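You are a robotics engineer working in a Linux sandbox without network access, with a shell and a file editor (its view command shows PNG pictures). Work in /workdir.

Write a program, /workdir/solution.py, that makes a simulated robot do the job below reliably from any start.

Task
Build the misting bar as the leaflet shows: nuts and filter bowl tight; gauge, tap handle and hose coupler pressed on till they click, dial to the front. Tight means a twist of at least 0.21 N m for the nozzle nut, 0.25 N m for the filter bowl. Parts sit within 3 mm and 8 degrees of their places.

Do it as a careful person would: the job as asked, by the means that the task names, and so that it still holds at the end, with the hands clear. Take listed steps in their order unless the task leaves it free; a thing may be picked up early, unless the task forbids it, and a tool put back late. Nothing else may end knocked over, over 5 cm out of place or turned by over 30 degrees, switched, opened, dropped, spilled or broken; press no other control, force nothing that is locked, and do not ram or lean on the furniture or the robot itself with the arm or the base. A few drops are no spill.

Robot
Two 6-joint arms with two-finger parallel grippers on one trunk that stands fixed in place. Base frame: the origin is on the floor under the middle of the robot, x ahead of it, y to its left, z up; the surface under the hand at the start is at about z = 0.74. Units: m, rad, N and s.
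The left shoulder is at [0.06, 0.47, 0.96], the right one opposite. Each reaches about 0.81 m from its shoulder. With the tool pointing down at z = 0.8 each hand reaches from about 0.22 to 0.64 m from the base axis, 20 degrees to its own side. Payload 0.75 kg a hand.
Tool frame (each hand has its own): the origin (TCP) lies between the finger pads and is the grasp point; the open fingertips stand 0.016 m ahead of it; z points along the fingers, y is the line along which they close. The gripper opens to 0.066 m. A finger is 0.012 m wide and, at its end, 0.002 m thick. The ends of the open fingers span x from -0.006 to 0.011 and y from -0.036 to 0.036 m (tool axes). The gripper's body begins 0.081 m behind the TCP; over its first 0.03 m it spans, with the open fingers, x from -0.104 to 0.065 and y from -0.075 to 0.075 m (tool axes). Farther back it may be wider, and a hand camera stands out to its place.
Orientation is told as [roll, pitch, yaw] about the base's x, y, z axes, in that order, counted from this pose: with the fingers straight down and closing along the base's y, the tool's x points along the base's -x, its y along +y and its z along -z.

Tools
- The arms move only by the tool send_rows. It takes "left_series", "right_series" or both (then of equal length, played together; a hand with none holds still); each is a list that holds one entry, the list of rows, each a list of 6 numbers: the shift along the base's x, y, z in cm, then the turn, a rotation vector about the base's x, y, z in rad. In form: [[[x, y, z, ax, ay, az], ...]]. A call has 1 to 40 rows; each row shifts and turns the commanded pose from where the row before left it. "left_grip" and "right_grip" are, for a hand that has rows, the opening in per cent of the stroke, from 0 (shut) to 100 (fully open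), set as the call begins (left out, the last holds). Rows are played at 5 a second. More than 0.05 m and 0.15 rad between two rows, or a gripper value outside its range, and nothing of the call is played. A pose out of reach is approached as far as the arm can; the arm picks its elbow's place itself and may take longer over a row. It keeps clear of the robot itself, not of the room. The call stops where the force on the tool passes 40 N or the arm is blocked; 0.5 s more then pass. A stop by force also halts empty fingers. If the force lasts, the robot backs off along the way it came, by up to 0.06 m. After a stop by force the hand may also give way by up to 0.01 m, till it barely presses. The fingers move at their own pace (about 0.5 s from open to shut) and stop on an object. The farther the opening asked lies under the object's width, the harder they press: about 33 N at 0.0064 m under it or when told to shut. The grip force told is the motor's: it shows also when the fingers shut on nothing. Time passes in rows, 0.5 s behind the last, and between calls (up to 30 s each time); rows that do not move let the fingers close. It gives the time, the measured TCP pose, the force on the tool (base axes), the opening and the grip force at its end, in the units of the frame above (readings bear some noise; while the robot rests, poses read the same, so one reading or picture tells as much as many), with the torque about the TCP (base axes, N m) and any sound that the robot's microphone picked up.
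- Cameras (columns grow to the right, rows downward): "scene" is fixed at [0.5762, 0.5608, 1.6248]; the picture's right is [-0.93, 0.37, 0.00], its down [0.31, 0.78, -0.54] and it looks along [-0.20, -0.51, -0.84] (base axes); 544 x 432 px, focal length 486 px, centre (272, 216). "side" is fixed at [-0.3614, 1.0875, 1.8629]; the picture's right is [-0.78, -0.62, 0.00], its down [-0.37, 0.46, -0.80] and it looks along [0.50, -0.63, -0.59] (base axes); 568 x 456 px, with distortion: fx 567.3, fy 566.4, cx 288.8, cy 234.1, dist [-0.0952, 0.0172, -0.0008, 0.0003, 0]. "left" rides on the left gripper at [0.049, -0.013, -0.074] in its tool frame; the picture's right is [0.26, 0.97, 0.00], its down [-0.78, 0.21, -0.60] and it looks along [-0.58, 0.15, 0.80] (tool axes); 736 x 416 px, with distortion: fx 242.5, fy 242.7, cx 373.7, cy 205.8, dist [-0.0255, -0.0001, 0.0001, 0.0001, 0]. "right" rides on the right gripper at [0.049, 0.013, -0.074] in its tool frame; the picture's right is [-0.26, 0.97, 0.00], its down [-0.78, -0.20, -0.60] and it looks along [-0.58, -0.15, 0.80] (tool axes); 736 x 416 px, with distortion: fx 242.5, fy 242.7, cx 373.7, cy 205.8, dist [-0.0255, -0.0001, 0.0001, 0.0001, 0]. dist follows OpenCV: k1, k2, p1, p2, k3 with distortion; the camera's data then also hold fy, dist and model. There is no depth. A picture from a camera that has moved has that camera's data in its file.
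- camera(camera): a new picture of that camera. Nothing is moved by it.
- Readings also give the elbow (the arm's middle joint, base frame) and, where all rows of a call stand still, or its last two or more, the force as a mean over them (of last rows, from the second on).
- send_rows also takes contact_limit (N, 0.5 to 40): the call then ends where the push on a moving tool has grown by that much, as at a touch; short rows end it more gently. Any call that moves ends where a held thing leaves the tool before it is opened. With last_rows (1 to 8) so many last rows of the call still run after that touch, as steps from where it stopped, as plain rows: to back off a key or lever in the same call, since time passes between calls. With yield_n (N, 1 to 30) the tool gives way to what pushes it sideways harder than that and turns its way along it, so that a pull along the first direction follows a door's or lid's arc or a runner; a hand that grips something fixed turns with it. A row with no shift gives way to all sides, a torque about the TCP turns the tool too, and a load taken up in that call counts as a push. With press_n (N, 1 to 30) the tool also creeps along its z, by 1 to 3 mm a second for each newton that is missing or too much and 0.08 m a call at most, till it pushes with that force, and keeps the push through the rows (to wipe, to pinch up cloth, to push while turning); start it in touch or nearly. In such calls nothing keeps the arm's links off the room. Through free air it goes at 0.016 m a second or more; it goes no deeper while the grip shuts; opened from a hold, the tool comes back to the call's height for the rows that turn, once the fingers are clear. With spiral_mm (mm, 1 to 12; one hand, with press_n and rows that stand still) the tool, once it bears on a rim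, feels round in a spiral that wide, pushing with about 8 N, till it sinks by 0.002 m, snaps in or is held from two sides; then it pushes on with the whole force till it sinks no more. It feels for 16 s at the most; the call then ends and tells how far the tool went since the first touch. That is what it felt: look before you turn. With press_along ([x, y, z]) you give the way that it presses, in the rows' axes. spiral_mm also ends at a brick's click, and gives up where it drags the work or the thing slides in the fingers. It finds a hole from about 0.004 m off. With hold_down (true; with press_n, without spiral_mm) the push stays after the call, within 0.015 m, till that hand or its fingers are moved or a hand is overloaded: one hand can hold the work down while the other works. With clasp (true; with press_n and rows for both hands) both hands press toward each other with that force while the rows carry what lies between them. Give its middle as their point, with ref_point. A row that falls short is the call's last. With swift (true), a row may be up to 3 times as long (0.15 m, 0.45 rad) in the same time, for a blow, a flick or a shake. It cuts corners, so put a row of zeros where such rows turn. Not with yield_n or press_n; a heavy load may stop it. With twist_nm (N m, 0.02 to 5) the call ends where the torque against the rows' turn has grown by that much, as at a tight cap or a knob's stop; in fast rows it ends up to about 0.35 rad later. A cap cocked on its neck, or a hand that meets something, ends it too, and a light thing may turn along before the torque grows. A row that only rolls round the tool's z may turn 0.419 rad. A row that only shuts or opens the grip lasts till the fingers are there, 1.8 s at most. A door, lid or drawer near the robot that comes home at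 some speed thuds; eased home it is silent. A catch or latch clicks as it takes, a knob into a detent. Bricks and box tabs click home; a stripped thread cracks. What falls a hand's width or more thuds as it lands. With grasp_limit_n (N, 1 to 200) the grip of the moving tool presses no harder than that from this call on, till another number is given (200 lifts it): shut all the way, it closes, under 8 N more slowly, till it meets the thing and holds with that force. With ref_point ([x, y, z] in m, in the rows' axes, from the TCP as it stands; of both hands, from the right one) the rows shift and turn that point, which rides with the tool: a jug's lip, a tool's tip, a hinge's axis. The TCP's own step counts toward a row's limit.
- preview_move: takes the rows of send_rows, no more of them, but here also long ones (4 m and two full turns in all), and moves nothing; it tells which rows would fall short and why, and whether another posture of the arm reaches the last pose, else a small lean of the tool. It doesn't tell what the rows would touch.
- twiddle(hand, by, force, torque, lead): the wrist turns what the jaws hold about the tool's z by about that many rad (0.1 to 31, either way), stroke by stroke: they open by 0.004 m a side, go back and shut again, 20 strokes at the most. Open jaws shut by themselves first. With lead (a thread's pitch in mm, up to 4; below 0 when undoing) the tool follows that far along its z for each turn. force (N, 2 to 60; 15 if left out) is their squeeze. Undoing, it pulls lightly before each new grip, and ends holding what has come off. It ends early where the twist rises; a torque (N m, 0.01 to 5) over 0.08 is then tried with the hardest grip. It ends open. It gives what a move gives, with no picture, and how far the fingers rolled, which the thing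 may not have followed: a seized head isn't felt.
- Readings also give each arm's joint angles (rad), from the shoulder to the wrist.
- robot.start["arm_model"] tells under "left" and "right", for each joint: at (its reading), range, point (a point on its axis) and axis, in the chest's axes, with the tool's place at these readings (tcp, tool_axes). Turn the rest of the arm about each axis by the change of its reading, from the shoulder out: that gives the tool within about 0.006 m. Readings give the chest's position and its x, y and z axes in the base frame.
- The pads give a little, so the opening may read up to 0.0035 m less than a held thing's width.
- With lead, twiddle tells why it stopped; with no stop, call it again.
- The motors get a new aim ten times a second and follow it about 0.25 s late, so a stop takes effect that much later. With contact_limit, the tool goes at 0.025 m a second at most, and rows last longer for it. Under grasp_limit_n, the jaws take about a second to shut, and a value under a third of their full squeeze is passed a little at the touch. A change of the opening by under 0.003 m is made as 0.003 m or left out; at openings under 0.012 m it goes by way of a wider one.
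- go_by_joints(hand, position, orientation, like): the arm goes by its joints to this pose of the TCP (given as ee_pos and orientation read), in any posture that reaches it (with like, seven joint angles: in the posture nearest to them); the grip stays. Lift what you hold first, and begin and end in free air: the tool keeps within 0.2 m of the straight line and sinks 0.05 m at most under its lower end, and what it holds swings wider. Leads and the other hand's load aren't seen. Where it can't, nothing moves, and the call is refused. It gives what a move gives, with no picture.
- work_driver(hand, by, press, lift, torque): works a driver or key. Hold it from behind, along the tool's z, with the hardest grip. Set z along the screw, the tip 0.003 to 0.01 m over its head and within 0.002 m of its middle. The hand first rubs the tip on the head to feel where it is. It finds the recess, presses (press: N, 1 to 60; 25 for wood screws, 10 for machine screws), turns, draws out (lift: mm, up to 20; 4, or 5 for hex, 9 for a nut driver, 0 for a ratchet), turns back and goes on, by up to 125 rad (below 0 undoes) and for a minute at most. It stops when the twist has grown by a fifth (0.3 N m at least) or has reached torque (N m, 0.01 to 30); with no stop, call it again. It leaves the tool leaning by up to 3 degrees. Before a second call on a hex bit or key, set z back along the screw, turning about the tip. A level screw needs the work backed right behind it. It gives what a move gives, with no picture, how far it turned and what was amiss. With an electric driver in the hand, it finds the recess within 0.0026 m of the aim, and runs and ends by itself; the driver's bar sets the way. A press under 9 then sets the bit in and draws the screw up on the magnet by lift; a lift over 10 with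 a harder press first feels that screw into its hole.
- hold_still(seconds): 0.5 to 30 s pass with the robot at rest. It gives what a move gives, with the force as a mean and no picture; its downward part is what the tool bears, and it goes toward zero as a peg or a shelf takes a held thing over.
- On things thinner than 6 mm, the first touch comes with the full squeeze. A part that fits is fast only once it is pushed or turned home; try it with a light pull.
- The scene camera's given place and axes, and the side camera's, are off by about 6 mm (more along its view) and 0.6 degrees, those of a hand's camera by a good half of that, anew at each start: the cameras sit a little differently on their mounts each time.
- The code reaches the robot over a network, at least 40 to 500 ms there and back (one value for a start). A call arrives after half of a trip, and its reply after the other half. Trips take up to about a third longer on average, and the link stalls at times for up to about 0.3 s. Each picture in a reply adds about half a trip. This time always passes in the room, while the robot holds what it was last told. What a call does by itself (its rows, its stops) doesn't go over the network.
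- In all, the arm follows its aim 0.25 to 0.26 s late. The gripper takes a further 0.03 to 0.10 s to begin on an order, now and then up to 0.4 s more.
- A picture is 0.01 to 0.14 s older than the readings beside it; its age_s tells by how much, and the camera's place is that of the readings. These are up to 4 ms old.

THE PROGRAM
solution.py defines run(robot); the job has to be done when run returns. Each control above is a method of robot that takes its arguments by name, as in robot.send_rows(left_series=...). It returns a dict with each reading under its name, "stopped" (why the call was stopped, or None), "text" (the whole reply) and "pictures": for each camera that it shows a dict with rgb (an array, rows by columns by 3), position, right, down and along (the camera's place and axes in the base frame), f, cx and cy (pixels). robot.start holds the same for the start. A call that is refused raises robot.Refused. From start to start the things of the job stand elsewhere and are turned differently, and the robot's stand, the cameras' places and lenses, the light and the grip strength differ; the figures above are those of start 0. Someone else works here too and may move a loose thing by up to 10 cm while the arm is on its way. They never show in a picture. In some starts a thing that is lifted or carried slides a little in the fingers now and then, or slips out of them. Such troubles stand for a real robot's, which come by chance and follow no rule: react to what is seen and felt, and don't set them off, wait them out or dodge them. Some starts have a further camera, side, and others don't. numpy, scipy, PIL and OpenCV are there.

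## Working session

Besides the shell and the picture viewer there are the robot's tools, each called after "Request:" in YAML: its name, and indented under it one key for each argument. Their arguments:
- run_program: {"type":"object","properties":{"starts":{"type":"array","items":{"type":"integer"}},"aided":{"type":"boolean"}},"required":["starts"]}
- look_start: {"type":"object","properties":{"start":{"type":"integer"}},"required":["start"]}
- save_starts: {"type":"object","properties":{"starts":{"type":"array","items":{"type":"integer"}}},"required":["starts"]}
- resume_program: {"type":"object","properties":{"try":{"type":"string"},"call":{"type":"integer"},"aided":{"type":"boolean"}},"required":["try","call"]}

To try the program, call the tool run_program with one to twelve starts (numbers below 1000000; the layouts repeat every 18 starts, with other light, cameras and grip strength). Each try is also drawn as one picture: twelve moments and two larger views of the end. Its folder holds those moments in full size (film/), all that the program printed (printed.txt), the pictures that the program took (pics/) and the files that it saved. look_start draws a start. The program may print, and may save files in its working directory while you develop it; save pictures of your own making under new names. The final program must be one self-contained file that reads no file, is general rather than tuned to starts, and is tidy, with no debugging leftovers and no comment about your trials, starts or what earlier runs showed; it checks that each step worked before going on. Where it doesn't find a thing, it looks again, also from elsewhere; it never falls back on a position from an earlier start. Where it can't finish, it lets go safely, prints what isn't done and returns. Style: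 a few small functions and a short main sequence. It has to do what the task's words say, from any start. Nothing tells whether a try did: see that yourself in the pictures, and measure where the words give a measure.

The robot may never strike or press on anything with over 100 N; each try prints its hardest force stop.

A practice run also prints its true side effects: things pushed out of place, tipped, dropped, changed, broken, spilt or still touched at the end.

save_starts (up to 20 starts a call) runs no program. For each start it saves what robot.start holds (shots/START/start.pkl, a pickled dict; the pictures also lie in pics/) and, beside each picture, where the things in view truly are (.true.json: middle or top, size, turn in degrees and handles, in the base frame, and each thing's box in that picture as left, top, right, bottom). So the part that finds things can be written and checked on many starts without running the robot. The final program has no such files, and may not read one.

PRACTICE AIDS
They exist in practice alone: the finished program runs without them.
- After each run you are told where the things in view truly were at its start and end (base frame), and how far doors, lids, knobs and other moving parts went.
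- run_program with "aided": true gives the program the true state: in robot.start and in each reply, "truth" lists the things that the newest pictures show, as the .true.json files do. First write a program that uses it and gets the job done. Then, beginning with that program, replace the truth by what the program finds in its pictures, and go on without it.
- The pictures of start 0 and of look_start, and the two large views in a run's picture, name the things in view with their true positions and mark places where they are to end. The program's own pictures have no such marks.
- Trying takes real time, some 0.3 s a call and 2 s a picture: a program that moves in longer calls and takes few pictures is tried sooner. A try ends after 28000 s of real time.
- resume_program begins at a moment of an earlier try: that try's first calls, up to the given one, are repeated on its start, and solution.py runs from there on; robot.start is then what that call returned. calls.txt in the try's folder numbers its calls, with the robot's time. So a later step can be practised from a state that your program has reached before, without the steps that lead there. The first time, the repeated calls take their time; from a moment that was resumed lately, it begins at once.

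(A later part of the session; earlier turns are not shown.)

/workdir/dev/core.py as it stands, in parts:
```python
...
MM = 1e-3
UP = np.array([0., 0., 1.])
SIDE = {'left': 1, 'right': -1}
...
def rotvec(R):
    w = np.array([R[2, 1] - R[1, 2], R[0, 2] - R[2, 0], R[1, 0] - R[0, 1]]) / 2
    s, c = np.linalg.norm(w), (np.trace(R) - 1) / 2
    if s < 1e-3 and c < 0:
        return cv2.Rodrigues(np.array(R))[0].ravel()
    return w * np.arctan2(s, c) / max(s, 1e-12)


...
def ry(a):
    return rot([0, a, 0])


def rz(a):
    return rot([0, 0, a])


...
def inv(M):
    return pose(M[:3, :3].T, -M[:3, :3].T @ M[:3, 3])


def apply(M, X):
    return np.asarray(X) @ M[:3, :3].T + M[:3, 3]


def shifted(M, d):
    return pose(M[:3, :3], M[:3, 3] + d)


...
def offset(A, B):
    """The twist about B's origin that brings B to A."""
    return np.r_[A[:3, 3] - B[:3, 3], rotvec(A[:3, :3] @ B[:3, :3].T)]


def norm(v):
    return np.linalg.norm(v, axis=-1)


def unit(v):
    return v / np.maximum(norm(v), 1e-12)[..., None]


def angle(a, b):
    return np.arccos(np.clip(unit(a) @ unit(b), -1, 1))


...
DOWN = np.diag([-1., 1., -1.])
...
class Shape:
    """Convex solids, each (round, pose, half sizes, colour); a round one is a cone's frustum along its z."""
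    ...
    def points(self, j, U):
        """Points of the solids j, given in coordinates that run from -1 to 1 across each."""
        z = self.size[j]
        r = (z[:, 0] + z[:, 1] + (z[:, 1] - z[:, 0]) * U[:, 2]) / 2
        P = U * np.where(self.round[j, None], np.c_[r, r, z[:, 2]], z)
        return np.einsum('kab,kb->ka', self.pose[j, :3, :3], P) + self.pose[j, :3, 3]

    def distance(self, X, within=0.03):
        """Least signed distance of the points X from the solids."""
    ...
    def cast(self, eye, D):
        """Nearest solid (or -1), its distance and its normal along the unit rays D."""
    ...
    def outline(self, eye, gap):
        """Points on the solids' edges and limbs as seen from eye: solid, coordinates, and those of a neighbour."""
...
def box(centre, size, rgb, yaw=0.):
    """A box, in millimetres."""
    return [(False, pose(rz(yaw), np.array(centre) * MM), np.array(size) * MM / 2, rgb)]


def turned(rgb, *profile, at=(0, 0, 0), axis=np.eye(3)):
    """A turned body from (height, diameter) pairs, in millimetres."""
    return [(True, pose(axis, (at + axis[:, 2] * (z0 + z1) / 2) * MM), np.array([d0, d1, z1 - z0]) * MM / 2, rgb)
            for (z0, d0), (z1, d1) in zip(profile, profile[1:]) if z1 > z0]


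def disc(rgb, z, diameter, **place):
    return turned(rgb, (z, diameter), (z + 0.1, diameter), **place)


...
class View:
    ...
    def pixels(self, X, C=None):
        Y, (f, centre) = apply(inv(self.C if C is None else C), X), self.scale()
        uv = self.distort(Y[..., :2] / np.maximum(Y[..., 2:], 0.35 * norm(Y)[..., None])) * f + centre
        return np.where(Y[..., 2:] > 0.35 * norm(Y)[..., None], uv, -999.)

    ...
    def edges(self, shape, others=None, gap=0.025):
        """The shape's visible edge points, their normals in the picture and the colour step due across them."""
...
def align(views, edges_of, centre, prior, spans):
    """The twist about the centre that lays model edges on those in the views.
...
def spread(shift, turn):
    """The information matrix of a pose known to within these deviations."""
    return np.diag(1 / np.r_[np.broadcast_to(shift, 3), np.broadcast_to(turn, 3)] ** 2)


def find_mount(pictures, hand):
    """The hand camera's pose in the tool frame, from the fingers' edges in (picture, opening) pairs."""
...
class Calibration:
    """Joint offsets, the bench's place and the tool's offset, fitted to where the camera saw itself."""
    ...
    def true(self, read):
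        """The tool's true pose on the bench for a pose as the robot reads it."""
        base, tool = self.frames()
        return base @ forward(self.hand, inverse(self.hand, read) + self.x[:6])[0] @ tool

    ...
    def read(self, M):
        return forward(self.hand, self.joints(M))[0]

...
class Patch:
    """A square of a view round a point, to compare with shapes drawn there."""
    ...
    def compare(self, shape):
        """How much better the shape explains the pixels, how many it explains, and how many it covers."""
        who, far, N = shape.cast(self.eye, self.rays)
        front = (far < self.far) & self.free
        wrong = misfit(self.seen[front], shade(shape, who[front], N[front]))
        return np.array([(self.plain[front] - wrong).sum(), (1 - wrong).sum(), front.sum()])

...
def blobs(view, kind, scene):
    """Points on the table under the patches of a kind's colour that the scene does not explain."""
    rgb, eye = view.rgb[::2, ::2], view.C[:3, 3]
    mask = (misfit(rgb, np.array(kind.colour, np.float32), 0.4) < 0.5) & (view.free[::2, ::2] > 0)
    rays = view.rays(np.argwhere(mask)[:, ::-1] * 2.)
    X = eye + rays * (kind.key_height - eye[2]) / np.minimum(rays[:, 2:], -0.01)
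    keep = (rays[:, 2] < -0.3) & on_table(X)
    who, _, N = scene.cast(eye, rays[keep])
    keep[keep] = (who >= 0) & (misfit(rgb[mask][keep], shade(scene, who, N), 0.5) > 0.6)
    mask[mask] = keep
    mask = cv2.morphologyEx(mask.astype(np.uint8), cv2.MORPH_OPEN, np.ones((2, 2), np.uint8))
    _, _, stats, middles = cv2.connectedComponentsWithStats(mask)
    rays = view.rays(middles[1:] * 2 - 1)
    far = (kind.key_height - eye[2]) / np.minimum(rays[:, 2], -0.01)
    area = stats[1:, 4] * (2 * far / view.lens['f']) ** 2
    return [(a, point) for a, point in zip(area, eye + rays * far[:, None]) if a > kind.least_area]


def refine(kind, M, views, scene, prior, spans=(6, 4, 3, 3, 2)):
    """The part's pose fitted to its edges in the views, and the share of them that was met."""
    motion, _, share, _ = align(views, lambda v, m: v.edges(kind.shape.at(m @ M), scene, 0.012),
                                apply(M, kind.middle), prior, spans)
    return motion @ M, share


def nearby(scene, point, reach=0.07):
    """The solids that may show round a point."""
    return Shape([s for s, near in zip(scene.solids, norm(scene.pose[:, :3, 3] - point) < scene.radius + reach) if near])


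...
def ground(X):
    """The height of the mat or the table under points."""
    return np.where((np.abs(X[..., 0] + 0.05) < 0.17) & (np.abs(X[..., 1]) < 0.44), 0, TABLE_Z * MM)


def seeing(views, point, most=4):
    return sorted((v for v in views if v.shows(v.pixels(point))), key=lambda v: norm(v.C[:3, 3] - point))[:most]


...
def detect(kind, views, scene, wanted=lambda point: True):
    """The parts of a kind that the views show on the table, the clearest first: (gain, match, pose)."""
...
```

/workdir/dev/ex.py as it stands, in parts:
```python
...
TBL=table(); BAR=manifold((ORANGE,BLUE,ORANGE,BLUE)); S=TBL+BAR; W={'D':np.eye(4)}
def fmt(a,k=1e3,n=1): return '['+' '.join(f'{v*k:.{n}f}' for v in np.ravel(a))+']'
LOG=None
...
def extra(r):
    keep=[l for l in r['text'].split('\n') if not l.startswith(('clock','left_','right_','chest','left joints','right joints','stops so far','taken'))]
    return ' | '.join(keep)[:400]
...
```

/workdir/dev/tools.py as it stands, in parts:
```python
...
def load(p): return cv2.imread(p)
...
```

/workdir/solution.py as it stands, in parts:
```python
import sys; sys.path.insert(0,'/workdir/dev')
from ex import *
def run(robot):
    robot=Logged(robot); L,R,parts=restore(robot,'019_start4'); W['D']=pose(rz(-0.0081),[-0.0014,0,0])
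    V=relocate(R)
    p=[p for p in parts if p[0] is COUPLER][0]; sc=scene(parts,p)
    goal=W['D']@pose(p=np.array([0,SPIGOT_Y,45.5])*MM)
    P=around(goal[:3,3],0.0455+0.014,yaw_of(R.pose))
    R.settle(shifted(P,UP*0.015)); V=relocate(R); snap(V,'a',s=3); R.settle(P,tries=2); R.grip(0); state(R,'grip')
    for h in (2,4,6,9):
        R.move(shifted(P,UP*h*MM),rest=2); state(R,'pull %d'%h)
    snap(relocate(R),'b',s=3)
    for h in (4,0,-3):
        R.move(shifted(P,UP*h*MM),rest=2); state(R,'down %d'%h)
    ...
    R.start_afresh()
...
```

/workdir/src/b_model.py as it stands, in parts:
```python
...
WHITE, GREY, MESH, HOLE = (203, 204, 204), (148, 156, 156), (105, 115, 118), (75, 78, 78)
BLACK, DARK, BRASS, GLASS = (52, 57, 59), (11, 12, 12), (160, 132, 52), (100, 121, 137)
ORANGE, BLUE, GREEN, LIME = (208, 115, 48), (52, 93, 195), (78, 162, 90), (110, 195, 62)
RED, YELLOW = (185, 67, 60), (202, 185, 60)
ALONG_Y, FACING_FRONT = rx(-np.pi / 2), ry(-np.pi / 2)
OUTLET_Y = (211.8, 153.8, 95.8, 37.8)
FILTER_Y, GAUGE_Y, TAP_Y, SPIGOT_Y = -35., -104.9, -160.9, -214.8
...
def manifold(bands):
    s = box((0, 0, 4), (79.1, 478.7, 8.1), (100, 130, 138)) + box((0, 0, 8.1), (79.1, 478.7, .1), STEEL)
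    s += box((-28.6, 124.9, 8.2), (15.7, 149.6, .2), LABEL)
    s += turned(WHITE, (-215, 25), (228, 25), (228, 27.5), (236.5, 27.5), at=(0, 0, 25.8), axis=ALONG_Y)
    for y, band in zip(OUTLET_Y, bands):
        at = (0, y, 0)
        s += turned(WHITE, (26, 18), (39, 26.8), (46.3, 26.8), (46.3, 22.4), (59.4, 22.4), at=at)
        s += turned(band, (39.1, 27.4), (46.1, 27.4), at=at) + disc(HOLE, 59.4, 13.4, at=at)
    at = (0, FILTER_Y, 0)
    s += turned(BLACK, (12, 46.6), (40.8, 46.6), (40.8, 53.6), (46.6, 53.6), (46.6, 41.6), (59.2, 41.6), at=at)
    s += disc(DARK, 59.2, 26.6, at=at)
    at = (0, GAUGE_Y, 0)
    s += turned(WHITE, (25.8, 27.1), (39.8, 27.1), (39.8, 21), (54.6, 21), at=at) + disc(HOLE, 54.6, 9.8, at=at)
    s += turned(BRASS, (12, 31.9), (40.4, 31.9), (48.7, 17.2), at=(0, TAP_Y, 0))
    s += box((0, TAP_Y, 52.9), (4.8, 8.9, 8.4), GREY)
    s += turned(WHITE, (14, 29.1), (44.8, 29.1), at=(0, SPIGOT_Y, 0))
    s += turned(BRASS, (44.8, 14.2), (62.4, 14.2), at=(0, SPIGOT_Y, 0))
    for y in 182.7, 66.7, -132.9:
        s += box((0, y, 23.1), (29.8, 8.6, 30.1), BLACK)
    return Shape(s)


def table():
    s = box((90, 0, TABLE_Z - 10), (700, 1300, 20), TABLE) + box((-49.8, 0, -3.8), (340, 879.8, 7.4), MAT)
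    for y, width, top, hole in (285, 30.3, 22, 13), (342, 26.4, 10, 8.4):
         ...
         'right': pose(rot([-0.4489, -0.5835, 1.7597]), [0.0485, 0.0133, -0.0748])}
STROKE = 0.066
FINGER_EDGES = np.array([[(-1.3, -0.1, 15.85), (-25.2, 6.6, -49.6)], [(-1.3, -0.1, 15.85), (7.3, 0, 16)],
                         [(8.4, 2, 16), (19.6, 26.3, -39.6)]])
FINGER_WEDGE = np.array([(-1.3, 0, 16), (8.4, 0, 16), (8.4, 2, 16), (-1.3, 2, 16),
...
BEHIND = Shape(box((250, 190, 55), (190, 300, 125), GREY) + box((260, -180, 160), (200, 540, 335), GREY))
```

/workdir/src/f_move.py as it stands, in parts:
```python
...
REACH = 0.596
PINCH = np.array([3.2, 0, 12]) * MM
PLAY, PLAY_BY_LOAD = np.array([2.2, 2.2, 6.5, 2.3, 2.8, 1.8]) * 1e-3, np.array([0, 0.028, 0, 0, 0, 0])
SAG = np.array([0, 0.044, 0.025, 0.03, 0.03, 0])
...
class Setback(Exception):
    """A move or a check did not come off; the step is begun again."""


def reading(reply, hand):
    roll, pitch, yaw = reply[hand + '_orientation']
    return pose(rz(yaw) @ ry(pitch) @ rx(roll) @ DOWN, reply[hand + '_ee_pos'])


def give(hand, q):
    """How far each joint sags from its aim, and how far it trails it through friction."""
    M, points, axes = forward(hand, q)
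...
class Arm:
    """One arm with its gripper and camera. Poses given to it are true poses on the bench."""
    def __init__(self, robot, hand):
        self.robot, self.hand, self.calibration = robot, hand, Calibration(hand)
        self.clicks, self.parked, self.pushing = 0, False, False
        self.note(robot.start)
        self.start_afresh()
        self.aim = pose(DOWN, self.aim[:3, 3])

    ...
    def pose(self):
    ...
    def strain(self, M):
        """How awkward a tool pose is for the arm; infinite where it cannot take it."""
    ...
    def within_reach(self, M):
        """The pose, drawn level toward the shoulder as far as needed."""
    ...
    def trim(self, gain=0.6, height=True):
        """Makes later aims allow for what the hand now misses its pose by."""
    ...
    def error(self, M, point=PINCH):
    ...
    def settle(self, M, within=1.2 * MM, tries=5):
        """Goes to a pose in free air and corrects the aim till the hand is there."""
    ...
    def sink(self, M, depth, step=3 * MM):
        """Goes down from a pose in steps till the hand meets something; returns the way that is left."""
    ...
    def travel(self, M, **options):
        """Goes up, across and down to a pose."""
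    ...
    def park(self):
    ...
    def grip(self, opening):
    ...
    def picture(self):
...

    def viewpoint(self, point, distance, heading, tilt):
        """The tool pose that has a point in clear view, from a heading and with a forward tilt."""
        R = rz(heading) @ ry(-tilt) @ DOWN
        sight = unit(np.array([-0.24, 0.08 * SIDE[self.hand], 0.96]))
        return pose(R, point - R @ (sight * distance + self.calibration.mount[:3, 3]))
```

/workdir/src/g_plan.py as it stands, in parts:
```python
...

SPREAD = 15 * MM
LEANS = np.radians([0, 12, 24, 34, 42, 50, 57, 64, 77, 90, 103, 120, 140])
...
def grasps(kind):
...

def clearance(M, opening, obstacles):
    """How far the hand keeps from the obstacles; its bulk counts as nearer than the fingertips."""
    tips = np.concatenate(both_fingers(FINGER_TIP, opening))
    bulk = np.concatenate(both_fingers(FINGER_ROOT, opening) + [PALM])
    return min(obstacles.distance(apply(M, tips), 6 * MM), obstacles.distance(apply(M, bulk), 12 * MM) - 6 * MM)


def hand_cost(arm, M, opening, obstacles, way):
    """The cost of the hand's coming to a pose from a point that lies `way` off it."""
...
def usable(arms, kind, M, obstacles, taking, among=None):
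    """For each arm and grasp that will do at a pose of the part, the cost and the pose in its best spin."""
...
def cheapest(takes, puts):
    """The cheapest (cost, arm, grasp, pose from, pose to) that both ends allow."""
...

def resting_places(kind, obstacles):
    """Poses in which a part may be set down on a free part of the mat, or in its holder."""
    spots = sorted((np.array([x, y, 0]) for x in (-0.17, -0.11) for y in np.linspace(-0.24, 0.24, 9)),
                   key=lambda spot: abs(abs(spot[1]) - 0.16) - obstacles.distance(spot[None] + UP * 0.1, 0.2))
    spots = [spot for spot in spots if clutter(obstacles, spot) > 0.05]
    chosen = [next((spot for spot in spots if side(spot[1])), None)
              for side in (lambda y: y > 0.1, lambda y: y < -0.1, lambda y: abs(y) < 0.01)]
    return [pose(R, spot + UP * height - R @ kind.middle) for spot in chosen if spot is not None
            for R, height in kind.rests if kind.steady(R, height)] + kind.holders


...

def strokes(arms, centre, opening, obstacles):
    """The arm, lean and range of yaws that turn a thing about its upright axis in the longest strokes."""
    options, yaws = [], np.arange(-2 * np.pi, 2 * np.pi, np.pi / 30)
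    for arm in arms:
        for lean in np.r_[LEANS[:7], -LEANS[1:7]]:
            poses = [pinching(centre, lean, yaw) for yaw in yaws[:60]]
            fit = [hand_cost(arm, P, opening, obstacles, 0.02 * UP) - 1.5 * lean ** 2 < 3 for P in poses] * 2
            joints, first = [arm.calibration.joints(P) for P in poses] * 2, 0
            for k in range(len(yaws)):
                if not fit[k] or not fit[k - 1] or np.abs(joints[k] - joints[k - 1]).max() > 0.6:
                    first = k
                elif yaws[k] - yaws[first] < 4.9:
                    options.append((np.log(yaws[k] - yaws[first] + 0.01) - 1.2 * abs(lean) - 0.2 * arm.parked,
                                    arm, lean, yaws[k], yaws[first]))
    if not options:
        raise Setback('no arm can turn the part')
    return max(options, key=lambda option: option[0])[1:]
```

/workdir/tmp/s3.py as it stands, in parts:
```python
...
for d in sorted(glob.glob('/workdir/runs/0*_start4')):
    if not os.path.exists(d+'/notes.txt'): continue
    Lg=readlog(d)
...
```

```bash
cd /workdir && python - <<'E'
p='/workdir/src/g_plan.py'; s=open(p).read()
a=s.index('SPREAD = '); b=s.index('def clearance')
s=s[:a]+s[b:]
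a=s.index('def resting_places'); b=s.index('def strokes')
s=s[:a]+'''def resting_places(kind, bench):
    """Poses in which a part may be set down: on free spots of the mat's front, or in its holder."""
    things, places = Shape(bench.scene().solids[2:]), []
    for middle in 0.15, 0, -0.15:
        spots = [np.array([x, middle + y, 0]) for x in (-0.16, -0.11) for y in (0, -0.04, 0.04)]
        room, spot = max(((things.distance(spot[None], 0.075), spot) for spot in spots), key=lambda entry: entry[0])
        if room > kind.extent + 0.02:
            places += [pose(R, spot + UP * height - R @ kind.middle) for R, height in kind.stands]
    return places + kind.holders


'''+s[b:]
open(p,'w').write(s)

p='/workdir/src/f_move.py'; s=open(p).read()
s=s.replace('PINCH = np.array([3.2, 0, 12]) * MM\n','')
open(p,'w').write(s)
p='/workdir/src/b_model.py'; s=open(p).read()
s=s.replace('STROKE = 0.066\n','STROKE = 0.066\nPINCH = np.array([3.2, 0, 12]) * MM\n')
s=s.replace('''    return Shape(s)


MOUNT =''','''    return Shape(s)


FIXTURES = table()
MOUNT =''')
open(p,'w').write(s)
E
cat > src/b_parts.py <<'E'


# ---------------------------------------------------------------- the parts (mm, z up as fitted, origin at the foot)

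LEANS = np.radians([0, 12, 24, 34, 42, 50, 57, 64, 77, 90, 103, 120, 140])


def pinching(point, lean, yaw=0.):
    """The tool's pose when it pinches a point, leaning about the closing line."""
    R = rz(yaw) @ ry(-lean) @ DOWN
    return pose(R, point - R @ PINCH)


class Grasp:
    """A way to hold a part: the tool's pose on it, the width between the fingers and a price."""

    def __init__(self, G, width, price):
        self.G, self.width, self.price, self.opening = G, width, price, min(width + 15 * MM, STROKE)


def pinches(height, width, aside=0., yaw=0., price=0.):
    """The grasps at all leans across a width at a height of a part."""
    return [Grasp(pinching(np.array([0, aside, height]) * MM, lean, yaw) @ pose(p=-UP * shallow * MM), width * MM,
                  price + shallow / 3) for lean in np.r_[LEANS, -LEANS[1:]] for shallow in (0, 2.5)]


class Kind:
    """A kind of part: its shape, the colour that it is found by, the tilts at which it rests and its grasps."""

    def __init__(self, name, solids, colour, tilts, grasps, symmetry=0, least_gain=60):
        self.name, self.shape, self.colour, self.grasps = name, Shape(solids), colour, grasps
        self.symmetry, self.least_gain = symmetry, least_gain
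        self.spins = np.array([pose(rz(2 * np.pi * k / (symmetry or 24))) for k in range(symmetry or 24)])
        self.hull = np.concatenate([self.shape.points(*self.shape.outline(eye, 0.01)[:2])
                                    for eye in np.array([[.2, .2, .2], [-.2, -.2, -.2]])])
        self.height = self.hull[:, 2].max()
        self.middle = UP * self.height / 2
        self.extent = norm(self.hull - self.middle).max()
        self.key_height = min(self.height / 2, 15 * MM)
        turns = [rz(yaw) @ ry(tilt) for tilt in np.radians(tilts)
                 for yaw in (np.arange(18) * np.pi / 9 if symmetry or abs(np.sin(tilt)) > 0.1 else [0])]
        self.rests = [(R, -((self.hull - self.middle) @ R[2]).min()) for R in turns]
        self.stands, self.holders = list(self.rests), []

    def turn_between(self, A, B):
        """The angle between two poses, leaving out turns that the part's symmetry hides."""
        if not self.symmetry:
            return angle(A[:3, 2], B[:3, 2])
        return min(norm(offset(spun, B)[3:]) for spun in A @ self.spins)

    def levelled(self, M):
        """The same pose of a round part with its y axis level."""
        return M if self.symmetry else M @ pose(rz(np.arctan2(M[2, 1], M[2, 0]) * (abs(M[2, 2]) < 0.99)))


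def nozzle(name, rgb):
    return Kind(name, turned(rgb, (0, 5.6), (1, 7.7), (6.1, 7.7), (6.1, 18.9), (9, 18.9), (9, 12.9), (21.4, 12.9),
                             (25.1, 8.9)) + disc(WHITE, 25.1, 5), rgb, (0, 43, 103), pinches(16.5, 12.9))


STRAINER = Kind('tip strainer', turned(MESH, (0, 9.7), (1.6, 11.9), (19.5, 11.9))
                + turned(GREEN, (19.5, 18.9), (28.3, 18.9)) + disc((27, 58, 30), 28.3, 9.2),
                GREEN, (0, 50, 80, 180), pinches(24.5, 18.9))
NOZZLES = {ORANGE: nozzle('orange nozzle', ORANGE), BLUE: nozzle('blue nozzle', BLUE)}
NUT = Kind('nozzle nut', turned(BLACK, (0, 31.5), (18.6, 31.5), (18.6, 30.3), (23.6, 30.3), (25.3, 27.5))
           + disc(DARK, 25.3, 14.2), BLACK, (0, 90), pinches(12, 31), least_gain=250)
RING = Kind('sealing ring', sum((turned(RED, (-4, 5.4), (4, 5.4), at=rz(a) @ [23.5, 0, 2.5], axis=rz(a) @ ALONG_Y)
                                 for a in np.arange(20) * np.pi / 10), []),
            RED, (0,), pinches(3.5, 4, 23.5) + pinches(3.5, 4, -23.5))
SCREEN = Kind('filter screen', turned(YELLOW, (0, 25.5), (5.6, 25.5)) + turned(MESH, (5.6, 23.5), (47.6, 23.5))
              + turned(YELLOW, (47.6, 25.5), (53.2, 25.5)) + disc((45, 45, 30), 53.2, 17.5)
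              + disc((45, 45, 30), -0.1, 17.5), YELLOW, (0, 90), pinches(42, 25))
BOWL = Kind('filter bowl', turned(BLACK, (0, 53.9), (11.4, 53.9)) + turned(GLASS, (11.4, 46.2), (53, 46.2), (56, 43.6)),
            BLACK, (0, 90), pinches(40, 46.2))
GAUGE = Kind('gauge', turned(BRASS, (0, 8.1), (12.5, 8.1), (12.5, 14.9), (22, 14.9))
             + turned(BLACK, (-10.5, 41.4), (10.7, 41.4), at=(0, 0, 42.5), axis=FACING_FRONT)
             + disc(WHITE, 10.7, 38.1, at=(0, 0, 42.5), axis=FACING_FRONT),
             BLACK, (0, 90, -90), pinches(42.5, 41.4) + pinches(42.5, 41.4, yaw=np.pi), 1, 300)
HANDLE = Kind('tap handle', box((0, 0, 6), (13.7, 18, 12), RED) + box((0, 0, 17.8), (9, 43.3, 11.6), RED),
              RED, (0, 100), pinches(18, 9, yaw=np.pi / 2) + pinches(17.8, 43.3, price=1), 2, 150)
COUPLER = Kind('hose coupler', turned(LIME, (0, 28.5), (23, 28.5))
               + turned(GREY, (23, 28.2), (30, 23.4), (30, 11.7), (49, 11.7)), LIME, (0, 90), pinches(15, 28))
RING.rests.append((np.eye(3), 12 * MM))
GAUGE.stands = GAUGE.rests[18:]
GAUGE.holders = [pose(rz(yaw), np.array([-29.9, -385.2, 3.7]) * MM) for yaw in np.arange(12) * np.pi / 6]
E
sed -i 's/kind.least_area/25 * MM ** 2/' src/e_find.py
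cat > src/h_bench.py <<'E'


# ---------------------------------------------------------------- what is known of the bench

class Part:
    def __init__(self, kind, M):
        self.kind, self.pose, self.fitted = kind, kind.levelled(M), False

    @property
    def middle(self):
        return apply(self.pose, self.kind.middle)


def grounded(kind, M):
    """The pose let down, or raised, onto the open mat or table if it is nearly on it."""
    X = apply(M, kind.hull)
    gap = (X[:, 2] - ground(X)).min()
    bare = FIXTURES.cast(apply(M, kind.middle) + UP, -UP[None])[0][0] < 2
    return shifted(M, -UP * gap * (bare and abs(gap) < 4 * MM))


class Bench:
    """The two arms, the manifold's pose and the parts that have been found."""

    def __init__(self, robot):
        self.arms = [Arm(robot, hand) for hand in SIDE]
        self.bar, self.bands, self.parts = np.eye(4), [WHITE] * 4, []

    def manifold(self, motion=np.eye(4)):
        return manifold(self.bands).at(motion @ self.bar)

    def things(self, but=None):
        shapes = [part.kind.shape.at(part.pose) for part in self.parts if part is not but]
        return Shape(sum((shape.solids for shape in shapes), [])) if shapes else None

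    def scene(self, but=None):
        return FIXTURES + self.manifold() + self.things(but)

    def loose(self, kind):
        return [part for part in self.parts if part.kind is kind and not part.fitted]

    def use(self, arm):
        """Gets the other arm out of this one's way."""
        for other in self.arms:
            if other is not arm:
                other.park()

    def look(self, arm):
        """A new view from a hand; the manifold, which can slide, and the arm's calibration follow it."""
        view, things = arm.view(arm.picture(), arm.read, arm.width), self.things()
        centre = apply(self.bar, [0, np.clip(arm.pose[1, 3], -0.2, 0.2), 0.03])
        motion, _, share, met = align([view], lambda v, m: v.edges(self.manifold(m), FIXTURES + things), centre,
                                      spread([4 * MM, 4 * MM, 1e-5], [1e-5, 1e-5, 0.02]), (16, 10, 6, 4, 3, 3))
        if share > 0.45 and met > 60:
            self.bar = motion @ self.bar
            for part in self.parts:
                part.pose = motion @ part.pose if part.fitted else part.pose
        arm.calibration.place(view, arm.read, FIXTURES + self.manifold(), things)
        note_look(self, arm, view, share, met)  # DEV
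        return view

    def survey(self, arm):
        """Calibrates an arm and its camera on five views of its side of the bench."""
        side, shots = SIDE[arm.hand], []
        self.use(arm)
        for x, y, heading, tilt in ((-.05, .12, -.5, -.15), (-.12, .33, .6, -.1), (.03, .35, -.6, .1),
                                    (-.06, .42, -1.3, 0), (-.06, .3, 1.4, 0)):
            arm.travel(arm.viewpoint(np.array([x, y * side, 0]), heading * side, tilt), opening=STROKE)
            shots.append((arm.picture(), arm.read, arm.width))
            if not arm.calibration.sightings:
                arm.calibration.place(arm.view(*shots[-1]), arm.read, self.scene())
        arm.calibration = Calibration(arm.hand)
        arm.calibration.mount = find_mount([(picture, opening) for picture, _, opening in shots], arm.hand)
        views = []
        for shot in shots:
            view = arm.view(*shot)
            views += [view] * int(arm.calibration.place(view, shot[1], self.scene()))
        log('survey', arm.hand, [round(v.share, 2) for v in views], np.degrees(arm.calibration.x[:6]).round(1))  # DEV
        return views

    def read_bands(self, views):
        """Reads the colours of the outlets' bands, which tell the nozzles that go there."""
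        def likeness(y, rgb):
            band, centre = Shape(turned(rgb, (39.1, 27.8), (46.1, 27.8), at=(0, y, 0))), np.array([0, y, 42.6]) * MM
            return sum(Patch(v, centre, 0.02, self.scene()).compare(band)[1] for v in seeing(views, centre))

        self.bands = [max(NOZZLES, key=lambda rgb: likeness(y, rgb)) for y in OUTLET_Y]

    def spot(self, kind, views):
        """Takes the parts of a kind that the views show, and that are not known yet, onto the list."""
        for gain, match, M in detect(kind, views, self.scene()):
            if all(norm(part.middle - apply(M, kind.middle)) > 0.7 * kind.extent for part in self.parts):
                self.parts.append(Part(kind, grounded(kind, M)))
                log('found', kind.name, round(gain), round(match, 2), show(self.parts[-1].pose))  # DEV

    def search(self, kind, near=None):
        """Looks for a loose part of a kind, first round a place and then all over the table."""
        places = [np.array([x, y, 0]) for y in (0.36, 0.12, -0.12, -0.36) for x in (-0.14, 0.04)]
        if near is not None:
            places = [near * [1, 1, 0]] + sorted(places, key=lambda place: norm(place - near))
        known = len(self.loose(kind))
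        for place in places:
            arm, views = self.arms[int(place[1] < 0)], []
            self.use(arm)
            for heading in -0.7, 0.5:
                M = arm.viewpoint(place, heading * SIDE[arm.hand], 0.05)
                arm.travel(M if arm.strain(M) < np.inf else arm.viewpoint(place, heading * SIDE[arm.hand], 0.3), opening=STROKE)
                views.append(self.look(arm))
            self.spot(kind, views)
            if len(self.loose(kind)) > known:
                return

    def check(self, part, views, prior, spans=(8, 6, 4, 3, 2)):
        """Fits a part's pose to the views; returns it, and whether the part truly shows there."""
        scene = nearby(self.scene(part), part.middle)
        M, share = refine(part.kind, part.pose, views, scene, prior, spans)
        gain, good, covered = sum(Patch(v, apply(M, part.kind.middle), 1.2 * part.kind.extent, scene)
                                  .compare(part.kind.shape.at(M)) for v in views)
        note_fit(part, M, views[-1], scene, share, gain / (covered + 5), good / (covered + 5))  # DEV
        return M, good > 0.5 * covered and gain > 0.1 * covered
E
cat > src/i_job.py <<'E'


# ---------------------------------------------------------------- handling parts

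class Seat:
    """Where a part belongs on the manifold, with its foot's heights (mm): where it can first touch, where
    it is let go and where it ends; and what makes it fast."""

    def __init__(self, kind, y, mouth, release, home, fasten=None):
        self.kind, self.y, self.fasten = kind, y * MM, fasten
        self.mouth, self.release, self.home = mouth * MM, release * MM, home * MM

    def at(self, bench, height):
        return bench.bar @ pose(p=(0, self.y, height))


def take(bench, arm, part, grasp):
    """Grips a part after two closer looks at it, and lifts it; returns the tool's pose on it."""
    kind, views = part.kind, []
    loose = [0.03, 0.03, 0.15] if kind.symmetry or abs(part.pose[2, 2]) < 0.95 else [0.02, 0.02, 1e-3]
    bench.use(arm)
    P = part.pose @ grasp.G
    arm.travel(shifted(P, -0.045 * P[:3, 2]), opening=grasp.opening)
    for back in 0.02, 0.008:
        views.append(bench.look(arm))
        M, there = bench.check(part, views[-1:], spread([3 * MM, 3 * MM, 0.5 * MM], loose))
        if not there or norm(apply(M, kind.middle) - part.middle) > 8 * MM:
            raise Lost(part, 'is not where it was seen')
        part.pose = grounded(kind, M)
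        P = part.pose @ grasp.G
        arm.settle(shifted(P, -back * P[:3, 2]), tries=3)
    arm.move(P, rest=1)
    arm.grip(0)
    G = inv(part.pose) @ arm.pose
    if not max(grasp.width - 5 * MM, 1 * MM) < arm.width < grasp.width + 7 * MM:
        arm.grip(grasp.opening)
        raise Lost(part, 'was missed')
    arm.held, part.fitted = part, False
    arm.move(shifted(arm.pose, UP * 0.012), shifted(arm.within_reach(shifted(arm.pose, UP * 0.035)), 0))
    return G


def in_hand(bench, arm, part, G):
    """Looks at the held part; returns the tool's pose on it."""
    part.pose = arm.pose @ inv(G)
    view, axes = bench.look(arm), np.kron(np.eye(2), arm.pose[:3, :3])
    tool = view.C @ inv(arm.calibration.mount)
    part.pose = tool @ inv(G)
    M, there = bench.check(part, [view], axes @ spread([3 * MM, 0.7 * MM, 3 * MM], [.02, .2, .03]) @ axes.T, (14, 9, 6, 4, 3, 2))
    if part.kind.turn_between(M, part.pose) < 0.07 and norm(apply(M, part.kind.middle) - part.middle) < 3 * MM:
        M, there = bench.check(part, [view], axes @ spread([1.5 * MM, 0.7 * MM, 1.5 * MM], 0.012) @ axes.T)
    if not there:
        raise Lost(part, 'does not show in the hand')
    log('   in hand', fmt(offset(inv(inv(M) @ tool), inv(G))))  # DEV
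    return inv(M) @ tool


def let_go(bench, arm, part, G, opening):
    part.pose, arm.held = arm.pose @ inv(G), None
    arm.grip(opening)
    arm.move(arm.within_reach(shifted(arm.pose, UP * 0.03)), rest=1)


def set_down(bench, arm, part, G, grasp, M):
    """Stands or lays the held part on the mat, to take it anew."""
    mouth = 0.02 if any(M is holder for holder in part.kind.holders) else 0.005
    arm.travel(shifted(M @ G, UP * (mouth + 0.015)))
    G = in_hand(bench, arm, part, G)
    arm.settle(shifted(M @ G, UP * mouth))
    arm.sink(shifted(M @ G, UP * mouth), mouth)
    let_go(bench, arm, part, G, grasp.opening)
    part.pose, there = bench.check(part, [bench.look(arm)], spread([3 * MM, 3 * MM, 1 * MM], 0.1))
    part.pose = part.kind.levelled(grounded(part.kind, part.pose))
    if not there or part.kind.turn_between(part.pose, M) > 0.25:
        raise Lost(part, 'did not stay as it was set down')


def insert(bench, arm, part, G, grasp, seat, spin):
    """Lowers the held part into its seat, feeling for the opening, and lets it go."""
    def over(height):
        return seat.at(bench, height) @ spin @ G

    arm.travel(over(seat.mouth + 0.012))
    arm.settle(over(seat.mouth + 0.009), tries=2)
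    for attempt in range(9):
        G = in_hand(bench, arm, part, G)
        if arm.strain(over(seat.release)) == np.inf:
            raise Setback(f'the {part.kind.name} has turned in the hand')
        top = shifted(over(seat.mouth + 3 * MM), rz(2.4 * attempt) @ [0.5 * MM * np.sqrt(max(attempt - 1, 0)), 0, 0])
        arm.settle(top, 0.7 * MM)
        left = arm.sink(top, seat.mouth + 3 * MM - seat.release)
        log('   sunk, left', fmt(left))  # DEV
        if left < 3 * MM:
            return let_go(bench, arm, part, G, grasp.opening)
        arm.move(top)
        arm.settle(over(seat.mouth + 6 * MM), tries=2)
    raise Setback(f'the {part.kind.name} does not go in')


def seated(bench, arm, part, seat):
    """Looks whether a part that was let go sits in its seat."""
    kind, M = part.kind, seat.at(bench, seat.release if seat.fasten else seat.home)
    part.pose, part.fitted = min(M @ kind.spins, key=lambda spun: norm(offset(spun, part.pose)[3:])), True
    view = bench.look(arm)
    M, there = bench.check(part, [view], spread([.7 * MM, .7 * MM, 4 * MM], [0.04, 0.04, 0.15 if kind.symmetry else 1e-3]))
    d = offset(M, part.pose)
    log('   seated', there, fmt(d))  # DEV
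    if not there:
        raise Lost(part, 'is not in its seat')
    if norm(d[:2]) > 2.5 * MM or abs(d[2]) > 3 * MM or kind.turn_between(M, part.pose) > 0.1:
        part.pose, part.fitted = M, False
        raise Setback(f'the {kind.name} sits askew')


def bring(bench, seat):
    """Makes the cheapest move that brings a part to its seat, or nearer to it; returns the part once it is seated."""
    kind, goal = seat.kind, seat.at(bench, seat.release)
    if not bench.loose(kind):
        bench.search(kind)
    options = []
    for part in bench.loose(kind):
        obstacles = bench.scene(part) + BEHIND
        takes = usable(bench.arms, kind, part.pose, obstacles, True)
        options.append((part, obstacles, takes, cheapest(takes, usable(None, kind, goal, obstacles, False, takes))))
    if not options:
        raise Setback(f'no {kind.name} is to be seen')
    part, _, _, move = min(options, key=lambda option: option[3][0] + 0.3 * (len(option[3]) > 1 and option[3][1].parked))
    direct = move[0] < 8
    if not direct:
        part, move, direct = min((detour(bench, goal, *option) for option in options), key=lambda option: option[1][0])
    if move[0] == np.inf:
        raise Lost(part, 'cannot be reached')
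    cost, arm, grasp, part.pose, target = move
    log(kind.name, 'direct' if direct else 'detour', arm.hand, 'cost %.1f' % cost, 'lean %.0f' % np.degrees(angle(grasp.G[:3, 2], -UP)), 'w', fmt(grasp.width), show(part.pose), '->', show(target))  # DEV
    G = take(bench, arm, part, grasp)
    if not direct:
        return set_down(bench, arm, part, G, grasp, target)
    insert(bench, arm, part, G, grasp, seat, inv(goal) @ target)
    seated(bench, arm, part, seat)
    return part


def detour(bench, goal, part, obstacles, takes, direct):
    """The best first move by way of a resting place, unless the direct one is better."""
    kind, options = part.kind, [(part, direct, True)]
    puts = usable(bench.arms, kind, goal, obstacles, False)
    for M in resting_places(kind, bench):
        first = cheapest(takes, usable(None, kind, M, obstacles, False, takes))
        if first[0] < options[0][1][0] + 1:
            second = cheapest(usable(None, kind, M, obstacles, True, puts), puts)
            options.append((part, (first[0] + min(second[0], 30) + 2, *first[1:]), False) if len(first) > 1 else options[0])
    return min(options, key=lambda option: option[1][0])


def screw(bench, part, seat, tight):
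    """Turns a nut or the bowl home in strokes, till the twist reads as much as `tight`."""
    grasp, foot, turned_by, on_seat = part.kind.grasps[0], seat.release, 0, False
    height = apply(grasp.G, PINCH)[2]
    arm, lean, first, last = strokes(bench.arms, seat.at(bench, foot + height)[:3, 3], grasp.opening, bench.scene(part) + BEHIND)
    log('screw', arm.hand, 'lean %.0f' % np.degrees(lean), 'yaws %.2f %.2f' % (first, last))  # DEV

    def at(yaw):
        return pinching(seat.at(bench, foot + height)[:3, 3], lean, yaw)

    def arc(start, end):
        return [at(yaw) for yaw in np.linspace(start, end, int(abs(end - start) / 0.12) + 2)[1:]]

    bench.use(arm)
    arm.travel(shifted(at(first), UP * 0.03), opening=grasp.opening)
    arm.settle(shifted(at(first), UP * 0.012), tries=2)
    while turned_by < 32:
        bench.look(arm)
        arm.settle(at(first), tries=4)
        arm.grip(0)
        arm.move(at(first), push=8)
        yaw = first
        if not on_seat:
            on_seat = not arm.attempt(*arc(first, last), push=8, twist_nm=0.14, rest=2)
            yaw = first - (first - np.arctan2(-arm.pose[0, 1], arm.pose[1, 1]) + 0.3) % (2 * np.pi) + 0.3
        else:
            while yaw > last + 0.05 and arm.torque[2] < tight:
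                yaw -= 0.08
                arm.move(at(yaw), push=8, rest=2)
        turned_by, done = turned_by + first - yaw, on_seat and arm.torque[2] >= tight and yaw < first
        log('   turned %.2f' % turned_by, on_seat, done)  # DEV
        foot = max(seat.release - turned_by / np.pi * MM, seat.home)
        part.pose = seat.at(bench, foot)
        arm.grip(grasp.opening)
        if done:
            break
        arm.move(at(yaw), *arc(yaw, first), rest=1)
        arm.trim()
    arm.move(arm.within_reach(shifted(arm.pose, UP * 0.03)), rest=1)
    M, there = bench.check(part, [bench.look(arm)], spread([.3 * MM, .3 * MM, 3 * MM], 0.01))
    log('   screwed', there, fmt(M[2, 3]))  # DEV
    return done and there and M[2, 3] < seat.home + 2 * MM


def press(bench, part, seat):
    """Pushes a part home with the shut fingertips till it clicks."""
    top, obstacles = apply(part.pose, UP * part.kind.height), bench.scene(part) + BEHIND

    def tip(lean, yaw):
        P = pinching(top, lean, yaw)
        return shifted(P, -P[:3, :3] @ np.array([4.8 * np.clip(lean / 0.2, -1, 1), 0, 4]) * MM)

    _, arm, P = min(((hand_cost(arm, tip(lean, yaw), 0, obstacles, 0.03 * UP) + abs(lean) + 0.3 * arm.parked, arm, tip(lean, yaw))
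                     for arm in bench.arms for lean in np.r_[LEANS[:6], -LEANS[1:6]] for yaw in np.arange(12) * np.pi / 6),
                    key=lambda option: option[0])
    bench.use(arm)
    arm.travel(shifted(P, UP * 0.02), opening=0)
    arm.settle(shifted(P, UP * 5 * MM))
    arm.sink(shifted(P, UP * 5 * MM), 5 * MM)
    clicks = arm.clicks
    for push in range(10, 45, 5):
        if arm.clicks > clicks or arm.force[2] > 33 or not arm.attempt(P, push=push, rest=3):
            break
    arm.move(shifted(P, UP * 0.004), shifted(P, UP * 0.03))
    return arm.clicks > clicks


def recover(bench, trouble):
    """Frees the hands after a setback and looks for a part that was lost."""
    for arm in bench.arms:
        if arm.held:
            arm.held = None
            arm.grip(STROKE)
    if isinstance(trouble, Lost):
        bench.parts.remove(trouble.part)
        bench.search(trouble.part.kind, trouble.part.middle)


def fit(bench, seat):
    """Gets a part into its seat and makes it fast; tells whether that came off."""
    for _ in range(8):
        try:
            part = bring(bench, seat)
            if part:
                return not seat.fasten or seat.fasten(bench, part, seat)
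        except Setback as trouble:
            print(trouble)
            log('SETBACK', trouble)  # DEV
            recover(bench, trouble)
    return False


def leaflet(bands):
    """The leaflet's steps in their order."""
    return ([Seat(STRAINER, y, 59.4, 40.5, 39.9) for y in OUTLET_Y]
            + [Seat(NOZZLES[band], y, 68.2, 62.6, 62.1) for y, band in zip(OUTLET_Y, bands)]
            + [Seat(NUT, y, 87.2, 55.5, 50.8, lambda *job: screw(*job, tight=0.38)) for y in OUTLET_Y]
            + [Seat(RING, FILTER_Y, 61.5, 61, 45.7), Seat(SCREEN, FILTER_Y, 59.2, 46.8, 46.3),
               Seat(BOWL, FILTER_Y, 99.5, 57.5, 51.5, lambda *job: screw(*job, tight=0.5)),
               Seat(GAUGE, GAUGE_Y, 54.6, 44, 42.1, press), Seat(HANDLE, TAP_Y, 57.1, 50.5, 48.7, press),
               Seat(COUPLER, SPIGOT_Y, 62.4, 46, 44.3, press)])


def prepare(robot):
    bench = Bench(robot)
    views = bench.survey(bench.arms[1]) + bench.survey(bench.arms[0])
    bench.read_bands(views)
    for kind in BOWL, GAUGE, COUPLER, SCREEN, NUT, RING, HANDLE, STRAINER, *NOZZLES.values():
        bench.spot(kind, views)
    return bench


def run(robot):
    bench = prepare(robot)
    steps = leaflet(bench.bands)
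    while steps and fit(bench, steps[0]):
        steps.pop(0)
    for arm in bench.arms:
        arm.park()
    print('Not done: ' + ', '.join(seat.kind.name for seat in steps) if steps else 'The misting bar is built.')
E
python - <<'E'
p='/workdir/src/f_move.py'; s=open(p).read()
s=s.replace('''    """A move or a check did not come off; the step is begun again."""
''','''    """A move or a check did not come off; the step is begun again."""


class Lost(Setback):
    """A part is not where it was thought to be."""

    def __init__(self, part, how):
        super().__init__(f'the {part.kind.name} {how}')
        self.part = part
''')
s=s.replace("self.clicks, self.parked, self.pushing = 0, False, False","self.clicks, self.parked, self.pushing, self.held = 0, False, False, None")
a=s.index('    def viewpoint')
s=s[:a]+'''    def viewpoint(self, point, heading, tilt):
        """The tool pose that has a point in clear view, from a heading and with a forward tilt."""
        R = rz(heading) @ ry(-tilt) @ DOWN
        sight = unit(np.array([-0.24, 0.08 * SIDE[self.hand], 0.96]))
        return self.within_reach(pose(R, point - R @ (sight * 0.27 + self.calibration.mount[:3, 3])))
'''
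open(p,'w').write(s)
E
cat > dev/tail.py <<'E'


# ================================================================ DEV harness
import pickle, time, glob, traceback
np.set_printoptions(precision=4, suppress=True, linewidth=190)
DEV = dict(n=0, log=None, trace=None, pic=0, t0=time.time(), cpu=0)
def fmt(a, k=1e3, n=1): return '[' + ' '.join(f'{v*k:.{n}f}' for v in np.ravel(a)) + ']'
def show(M): return fmt(M[:3, 3]) + ' tilt %.0f dir %.0f yaw %.0f' % (np.degrees(angle(M[:3, 2], UP)), np.degrees(np.arctan2(M[1, 2], M[0, 2])), np.degrees(np.arctan2(-M[0, 1], M[1, 1])))
def tlog(*a):
    if DEV['trace'] is None: DEV['trace'] = open('trace.txt', 'w')
    print(DEV['n'], *a, file=DEV['trace'], flush=True)
def log(*a):
    if DEV['log'] is None: DEV['log'] = open('notes.txt', 'w')
    print(DEV['n'], *a, file=DEV['log'], flush=True); tlog('##', *a)
def trace(arm, rows, push):
    r = arm.reply; P = arm.calibration.true(arm.goal)
    extra = ' | '.join(l for l in r['text'].split('\n') if not l.startswith(('clock', 'left_', 'right_', 'chest', 'left joints', 'right joints', 'stops so far', 'taken')))
    tlog(arm.hand[0], rows, 'p%d' % push if push else '', 'e', fmt(arm.error(P)[:3]), fmt(arm.error(P)[3:], n=0), 'z %.1f' % (apply(arm.pose, PINCH)[2] * 1e3), 'w %.1f' % (arm.width * 1e3), 'F', fmt(arm.force, 1), 'T', fmt(arm.torque, 1, 2), extra[:200])
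def note_look(bench, arm, view, share, met):
    tlog('   look bar %.2f %d' % (share, met), fmt(bench.bar[:2, 3]), fmt(rotvec(bench.bar[:3, :3])[2]), 'cam %.2f' % view.share)
def picture_of(V, pts=(), s=2, roi=None):
    im = cv2.resize(np.clip(V.rgb[..., ::-1], 0, 255).astype(np.uint8), None, fx=s, fy=s, interpolation=cv2.INTER_CUBIC)
    for X, col in zip(pts, [(0, 255, 0), (255, 0, 255), (0, 255, 255)] * 9):
        for p in V.pixels(X): cv2.circle(im, tuple(np.round(((p + .5) * s - .5) * 8).astype(int).tolist()), 7, col, -1, cv2.LINE_AA, 3)
    if roi is not None:
        x, y, r = roi; im = cv2.getRectSubPix(im, (int(2 * r * s), int(2 * r * s)), (float(np.clip(x, 0, 735) * s), float(np.clip(y, 0, 415) * s)))
    return cv2.rotate(im, cv2.ROTATE_180)
def note_fit(part, M, view, scene, share, gain, good):
    tlog('   fit', part.kind.name, 'share %.2f gain %.2f good %.2f' % (share, gain, good), fmt(offset(M, part.pose)[:3]), fmt(offset(M, part.pose)[3:], n=0))
    cv2.imwrite('v%04d.jpg' % DEV['n'], picture_of(view, [view.edges(part.kind.shape.at(M), scene, 0.02)[0]], 2, (*view.pixels(apply(M, part.kind.middle)), 100)))
class Counted:
    def __init__(s, robot): s._r = robot; s.start = robot.start; s.Refused = robot.Refused
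    def __getattr__(s, name):
        f = getattr(s._r, name)
        def g(**kw):
            r = f(**kw); DEV['n'] += 1; return r
        return g
KINDS = {k.name: k for k in (STRAINER, *NOZZLES.values(), NUT, RING, SCREEN, BOWL, GAUGE, HANDLE, COUPLER)}
def store(bench, k):
    pickle.dump(dict(k=k, n=DEV['n'], bar=bench.bar, bands=bench.bands, parts=[(p.kind.name, p.pose, p.fitted) for p in bench.parts],
                     arms=[({a: v for a, v in vars(arm).items() if a not in ('robot', 'reply', 'calibration', 'held')}, vars(arm.calibration)) for arm in bench.arms]), open('state_%02d.pkl' % k, 'wb'))
def restore(robot, file):
    d = pickle.load(open(file, 'rb')); bench = Bench(robot); bench.bar, bench.bands = d['bar'], d['bands']; DEV['n'] = d['n']
    for name, M, fitted in d['parts']:
        bench.parts.append(Part(KINDS[name], M)); bench.parts[-1].fitted = fitted
    for arm, (a, c) in zip(bench.arms, d['arms']): vars(arm).update(a); vars(arm.calibration).update(c)
    return bench, d['k']
def run(robot):
    robot = Counted(robot)
    try:
        bench, k0 = restore(robot, RESUME) if RESUME else (prepare(robot), 0)
        log('bands', [NOZZLES[b].name for b in bench.bands], 'cpu %.0f' % time.process_time())
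        ok = True
        for k, seat in enumerate(leaflet(bench.bands)):
            if k in STEPS and (k >= k0 or AGAIN):
                store(bench, k); log('== STEP', k, seat.kind.name, 'real %.0f cpu %.0f' % (time.time() - DEV['t0'], time.process_time()))
                if not fit(bench, seat):
                    log('FAILED', k); print('FAILED', k, seat.kind.name); ok = False
                    if not GO_ON: break
        store(bench, 18)
        for arm in bench.arms: arm.park()
        log('END', ok, 'real %.0f cpu %.0f' % (time.time() - DEV['t0'], time.process_time()))
    except Exception:
        log('CRASH', traceback.format_exc()); raise
E
cat > dev/build.py <<'E'
import glob
src=''.join(open(f).read() for f in sorted(glob.glob('/workdir/src/[a-z]_*.py')))
open('/workdir/dev/core.py','w').write(src+open('/workdir/dev/tail.py').read())
E
cat > mk.py <<'E'
"""mk.py final | mk.py dev [steps] [resume RUN K] [go]"""
import sys,glob,pickle,re
src=''.join(open(f).read() for f in sorted(glob.glob('/workdir/src/[a-z]_*.py')))
a=sys.argv[1:]
if a[0]=='final':
    out=''.join(l for l in src.splitlines(True) if not l.rstrip().endswith('# DEV'))
else:
    steps=eval(a[1]) if len(a)>1 and a[1][0] in '[(r' and a[1]!='resume' else range(18); res=None
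    if 'resume' in a:
        i=a.index('resume'); res=glob.glob(f'/workdir/runs/{a[i+1]}*/state_{int(a[i+2]):02d}.pkl')[0]
        print('resume',res.split('/')[-2],'call',pickle.load(open(res,'rb'))['n'])
    out=src+open('/workdir/dev/tail.py').read()+f'\nSTEPS={list(steps)}\nRESUME={res!r}\nGO_ON={"go" in a}\nAGAIN={"again" in a}\n'
open('/workdir/solution.py','w').write(out); compile(out,'solution.py','exec'); print(len(out.splitlines()),'lines')
E
python mk.py dev "range(18)" go && python -c "
import solution"
```

```text
1511 lines
```

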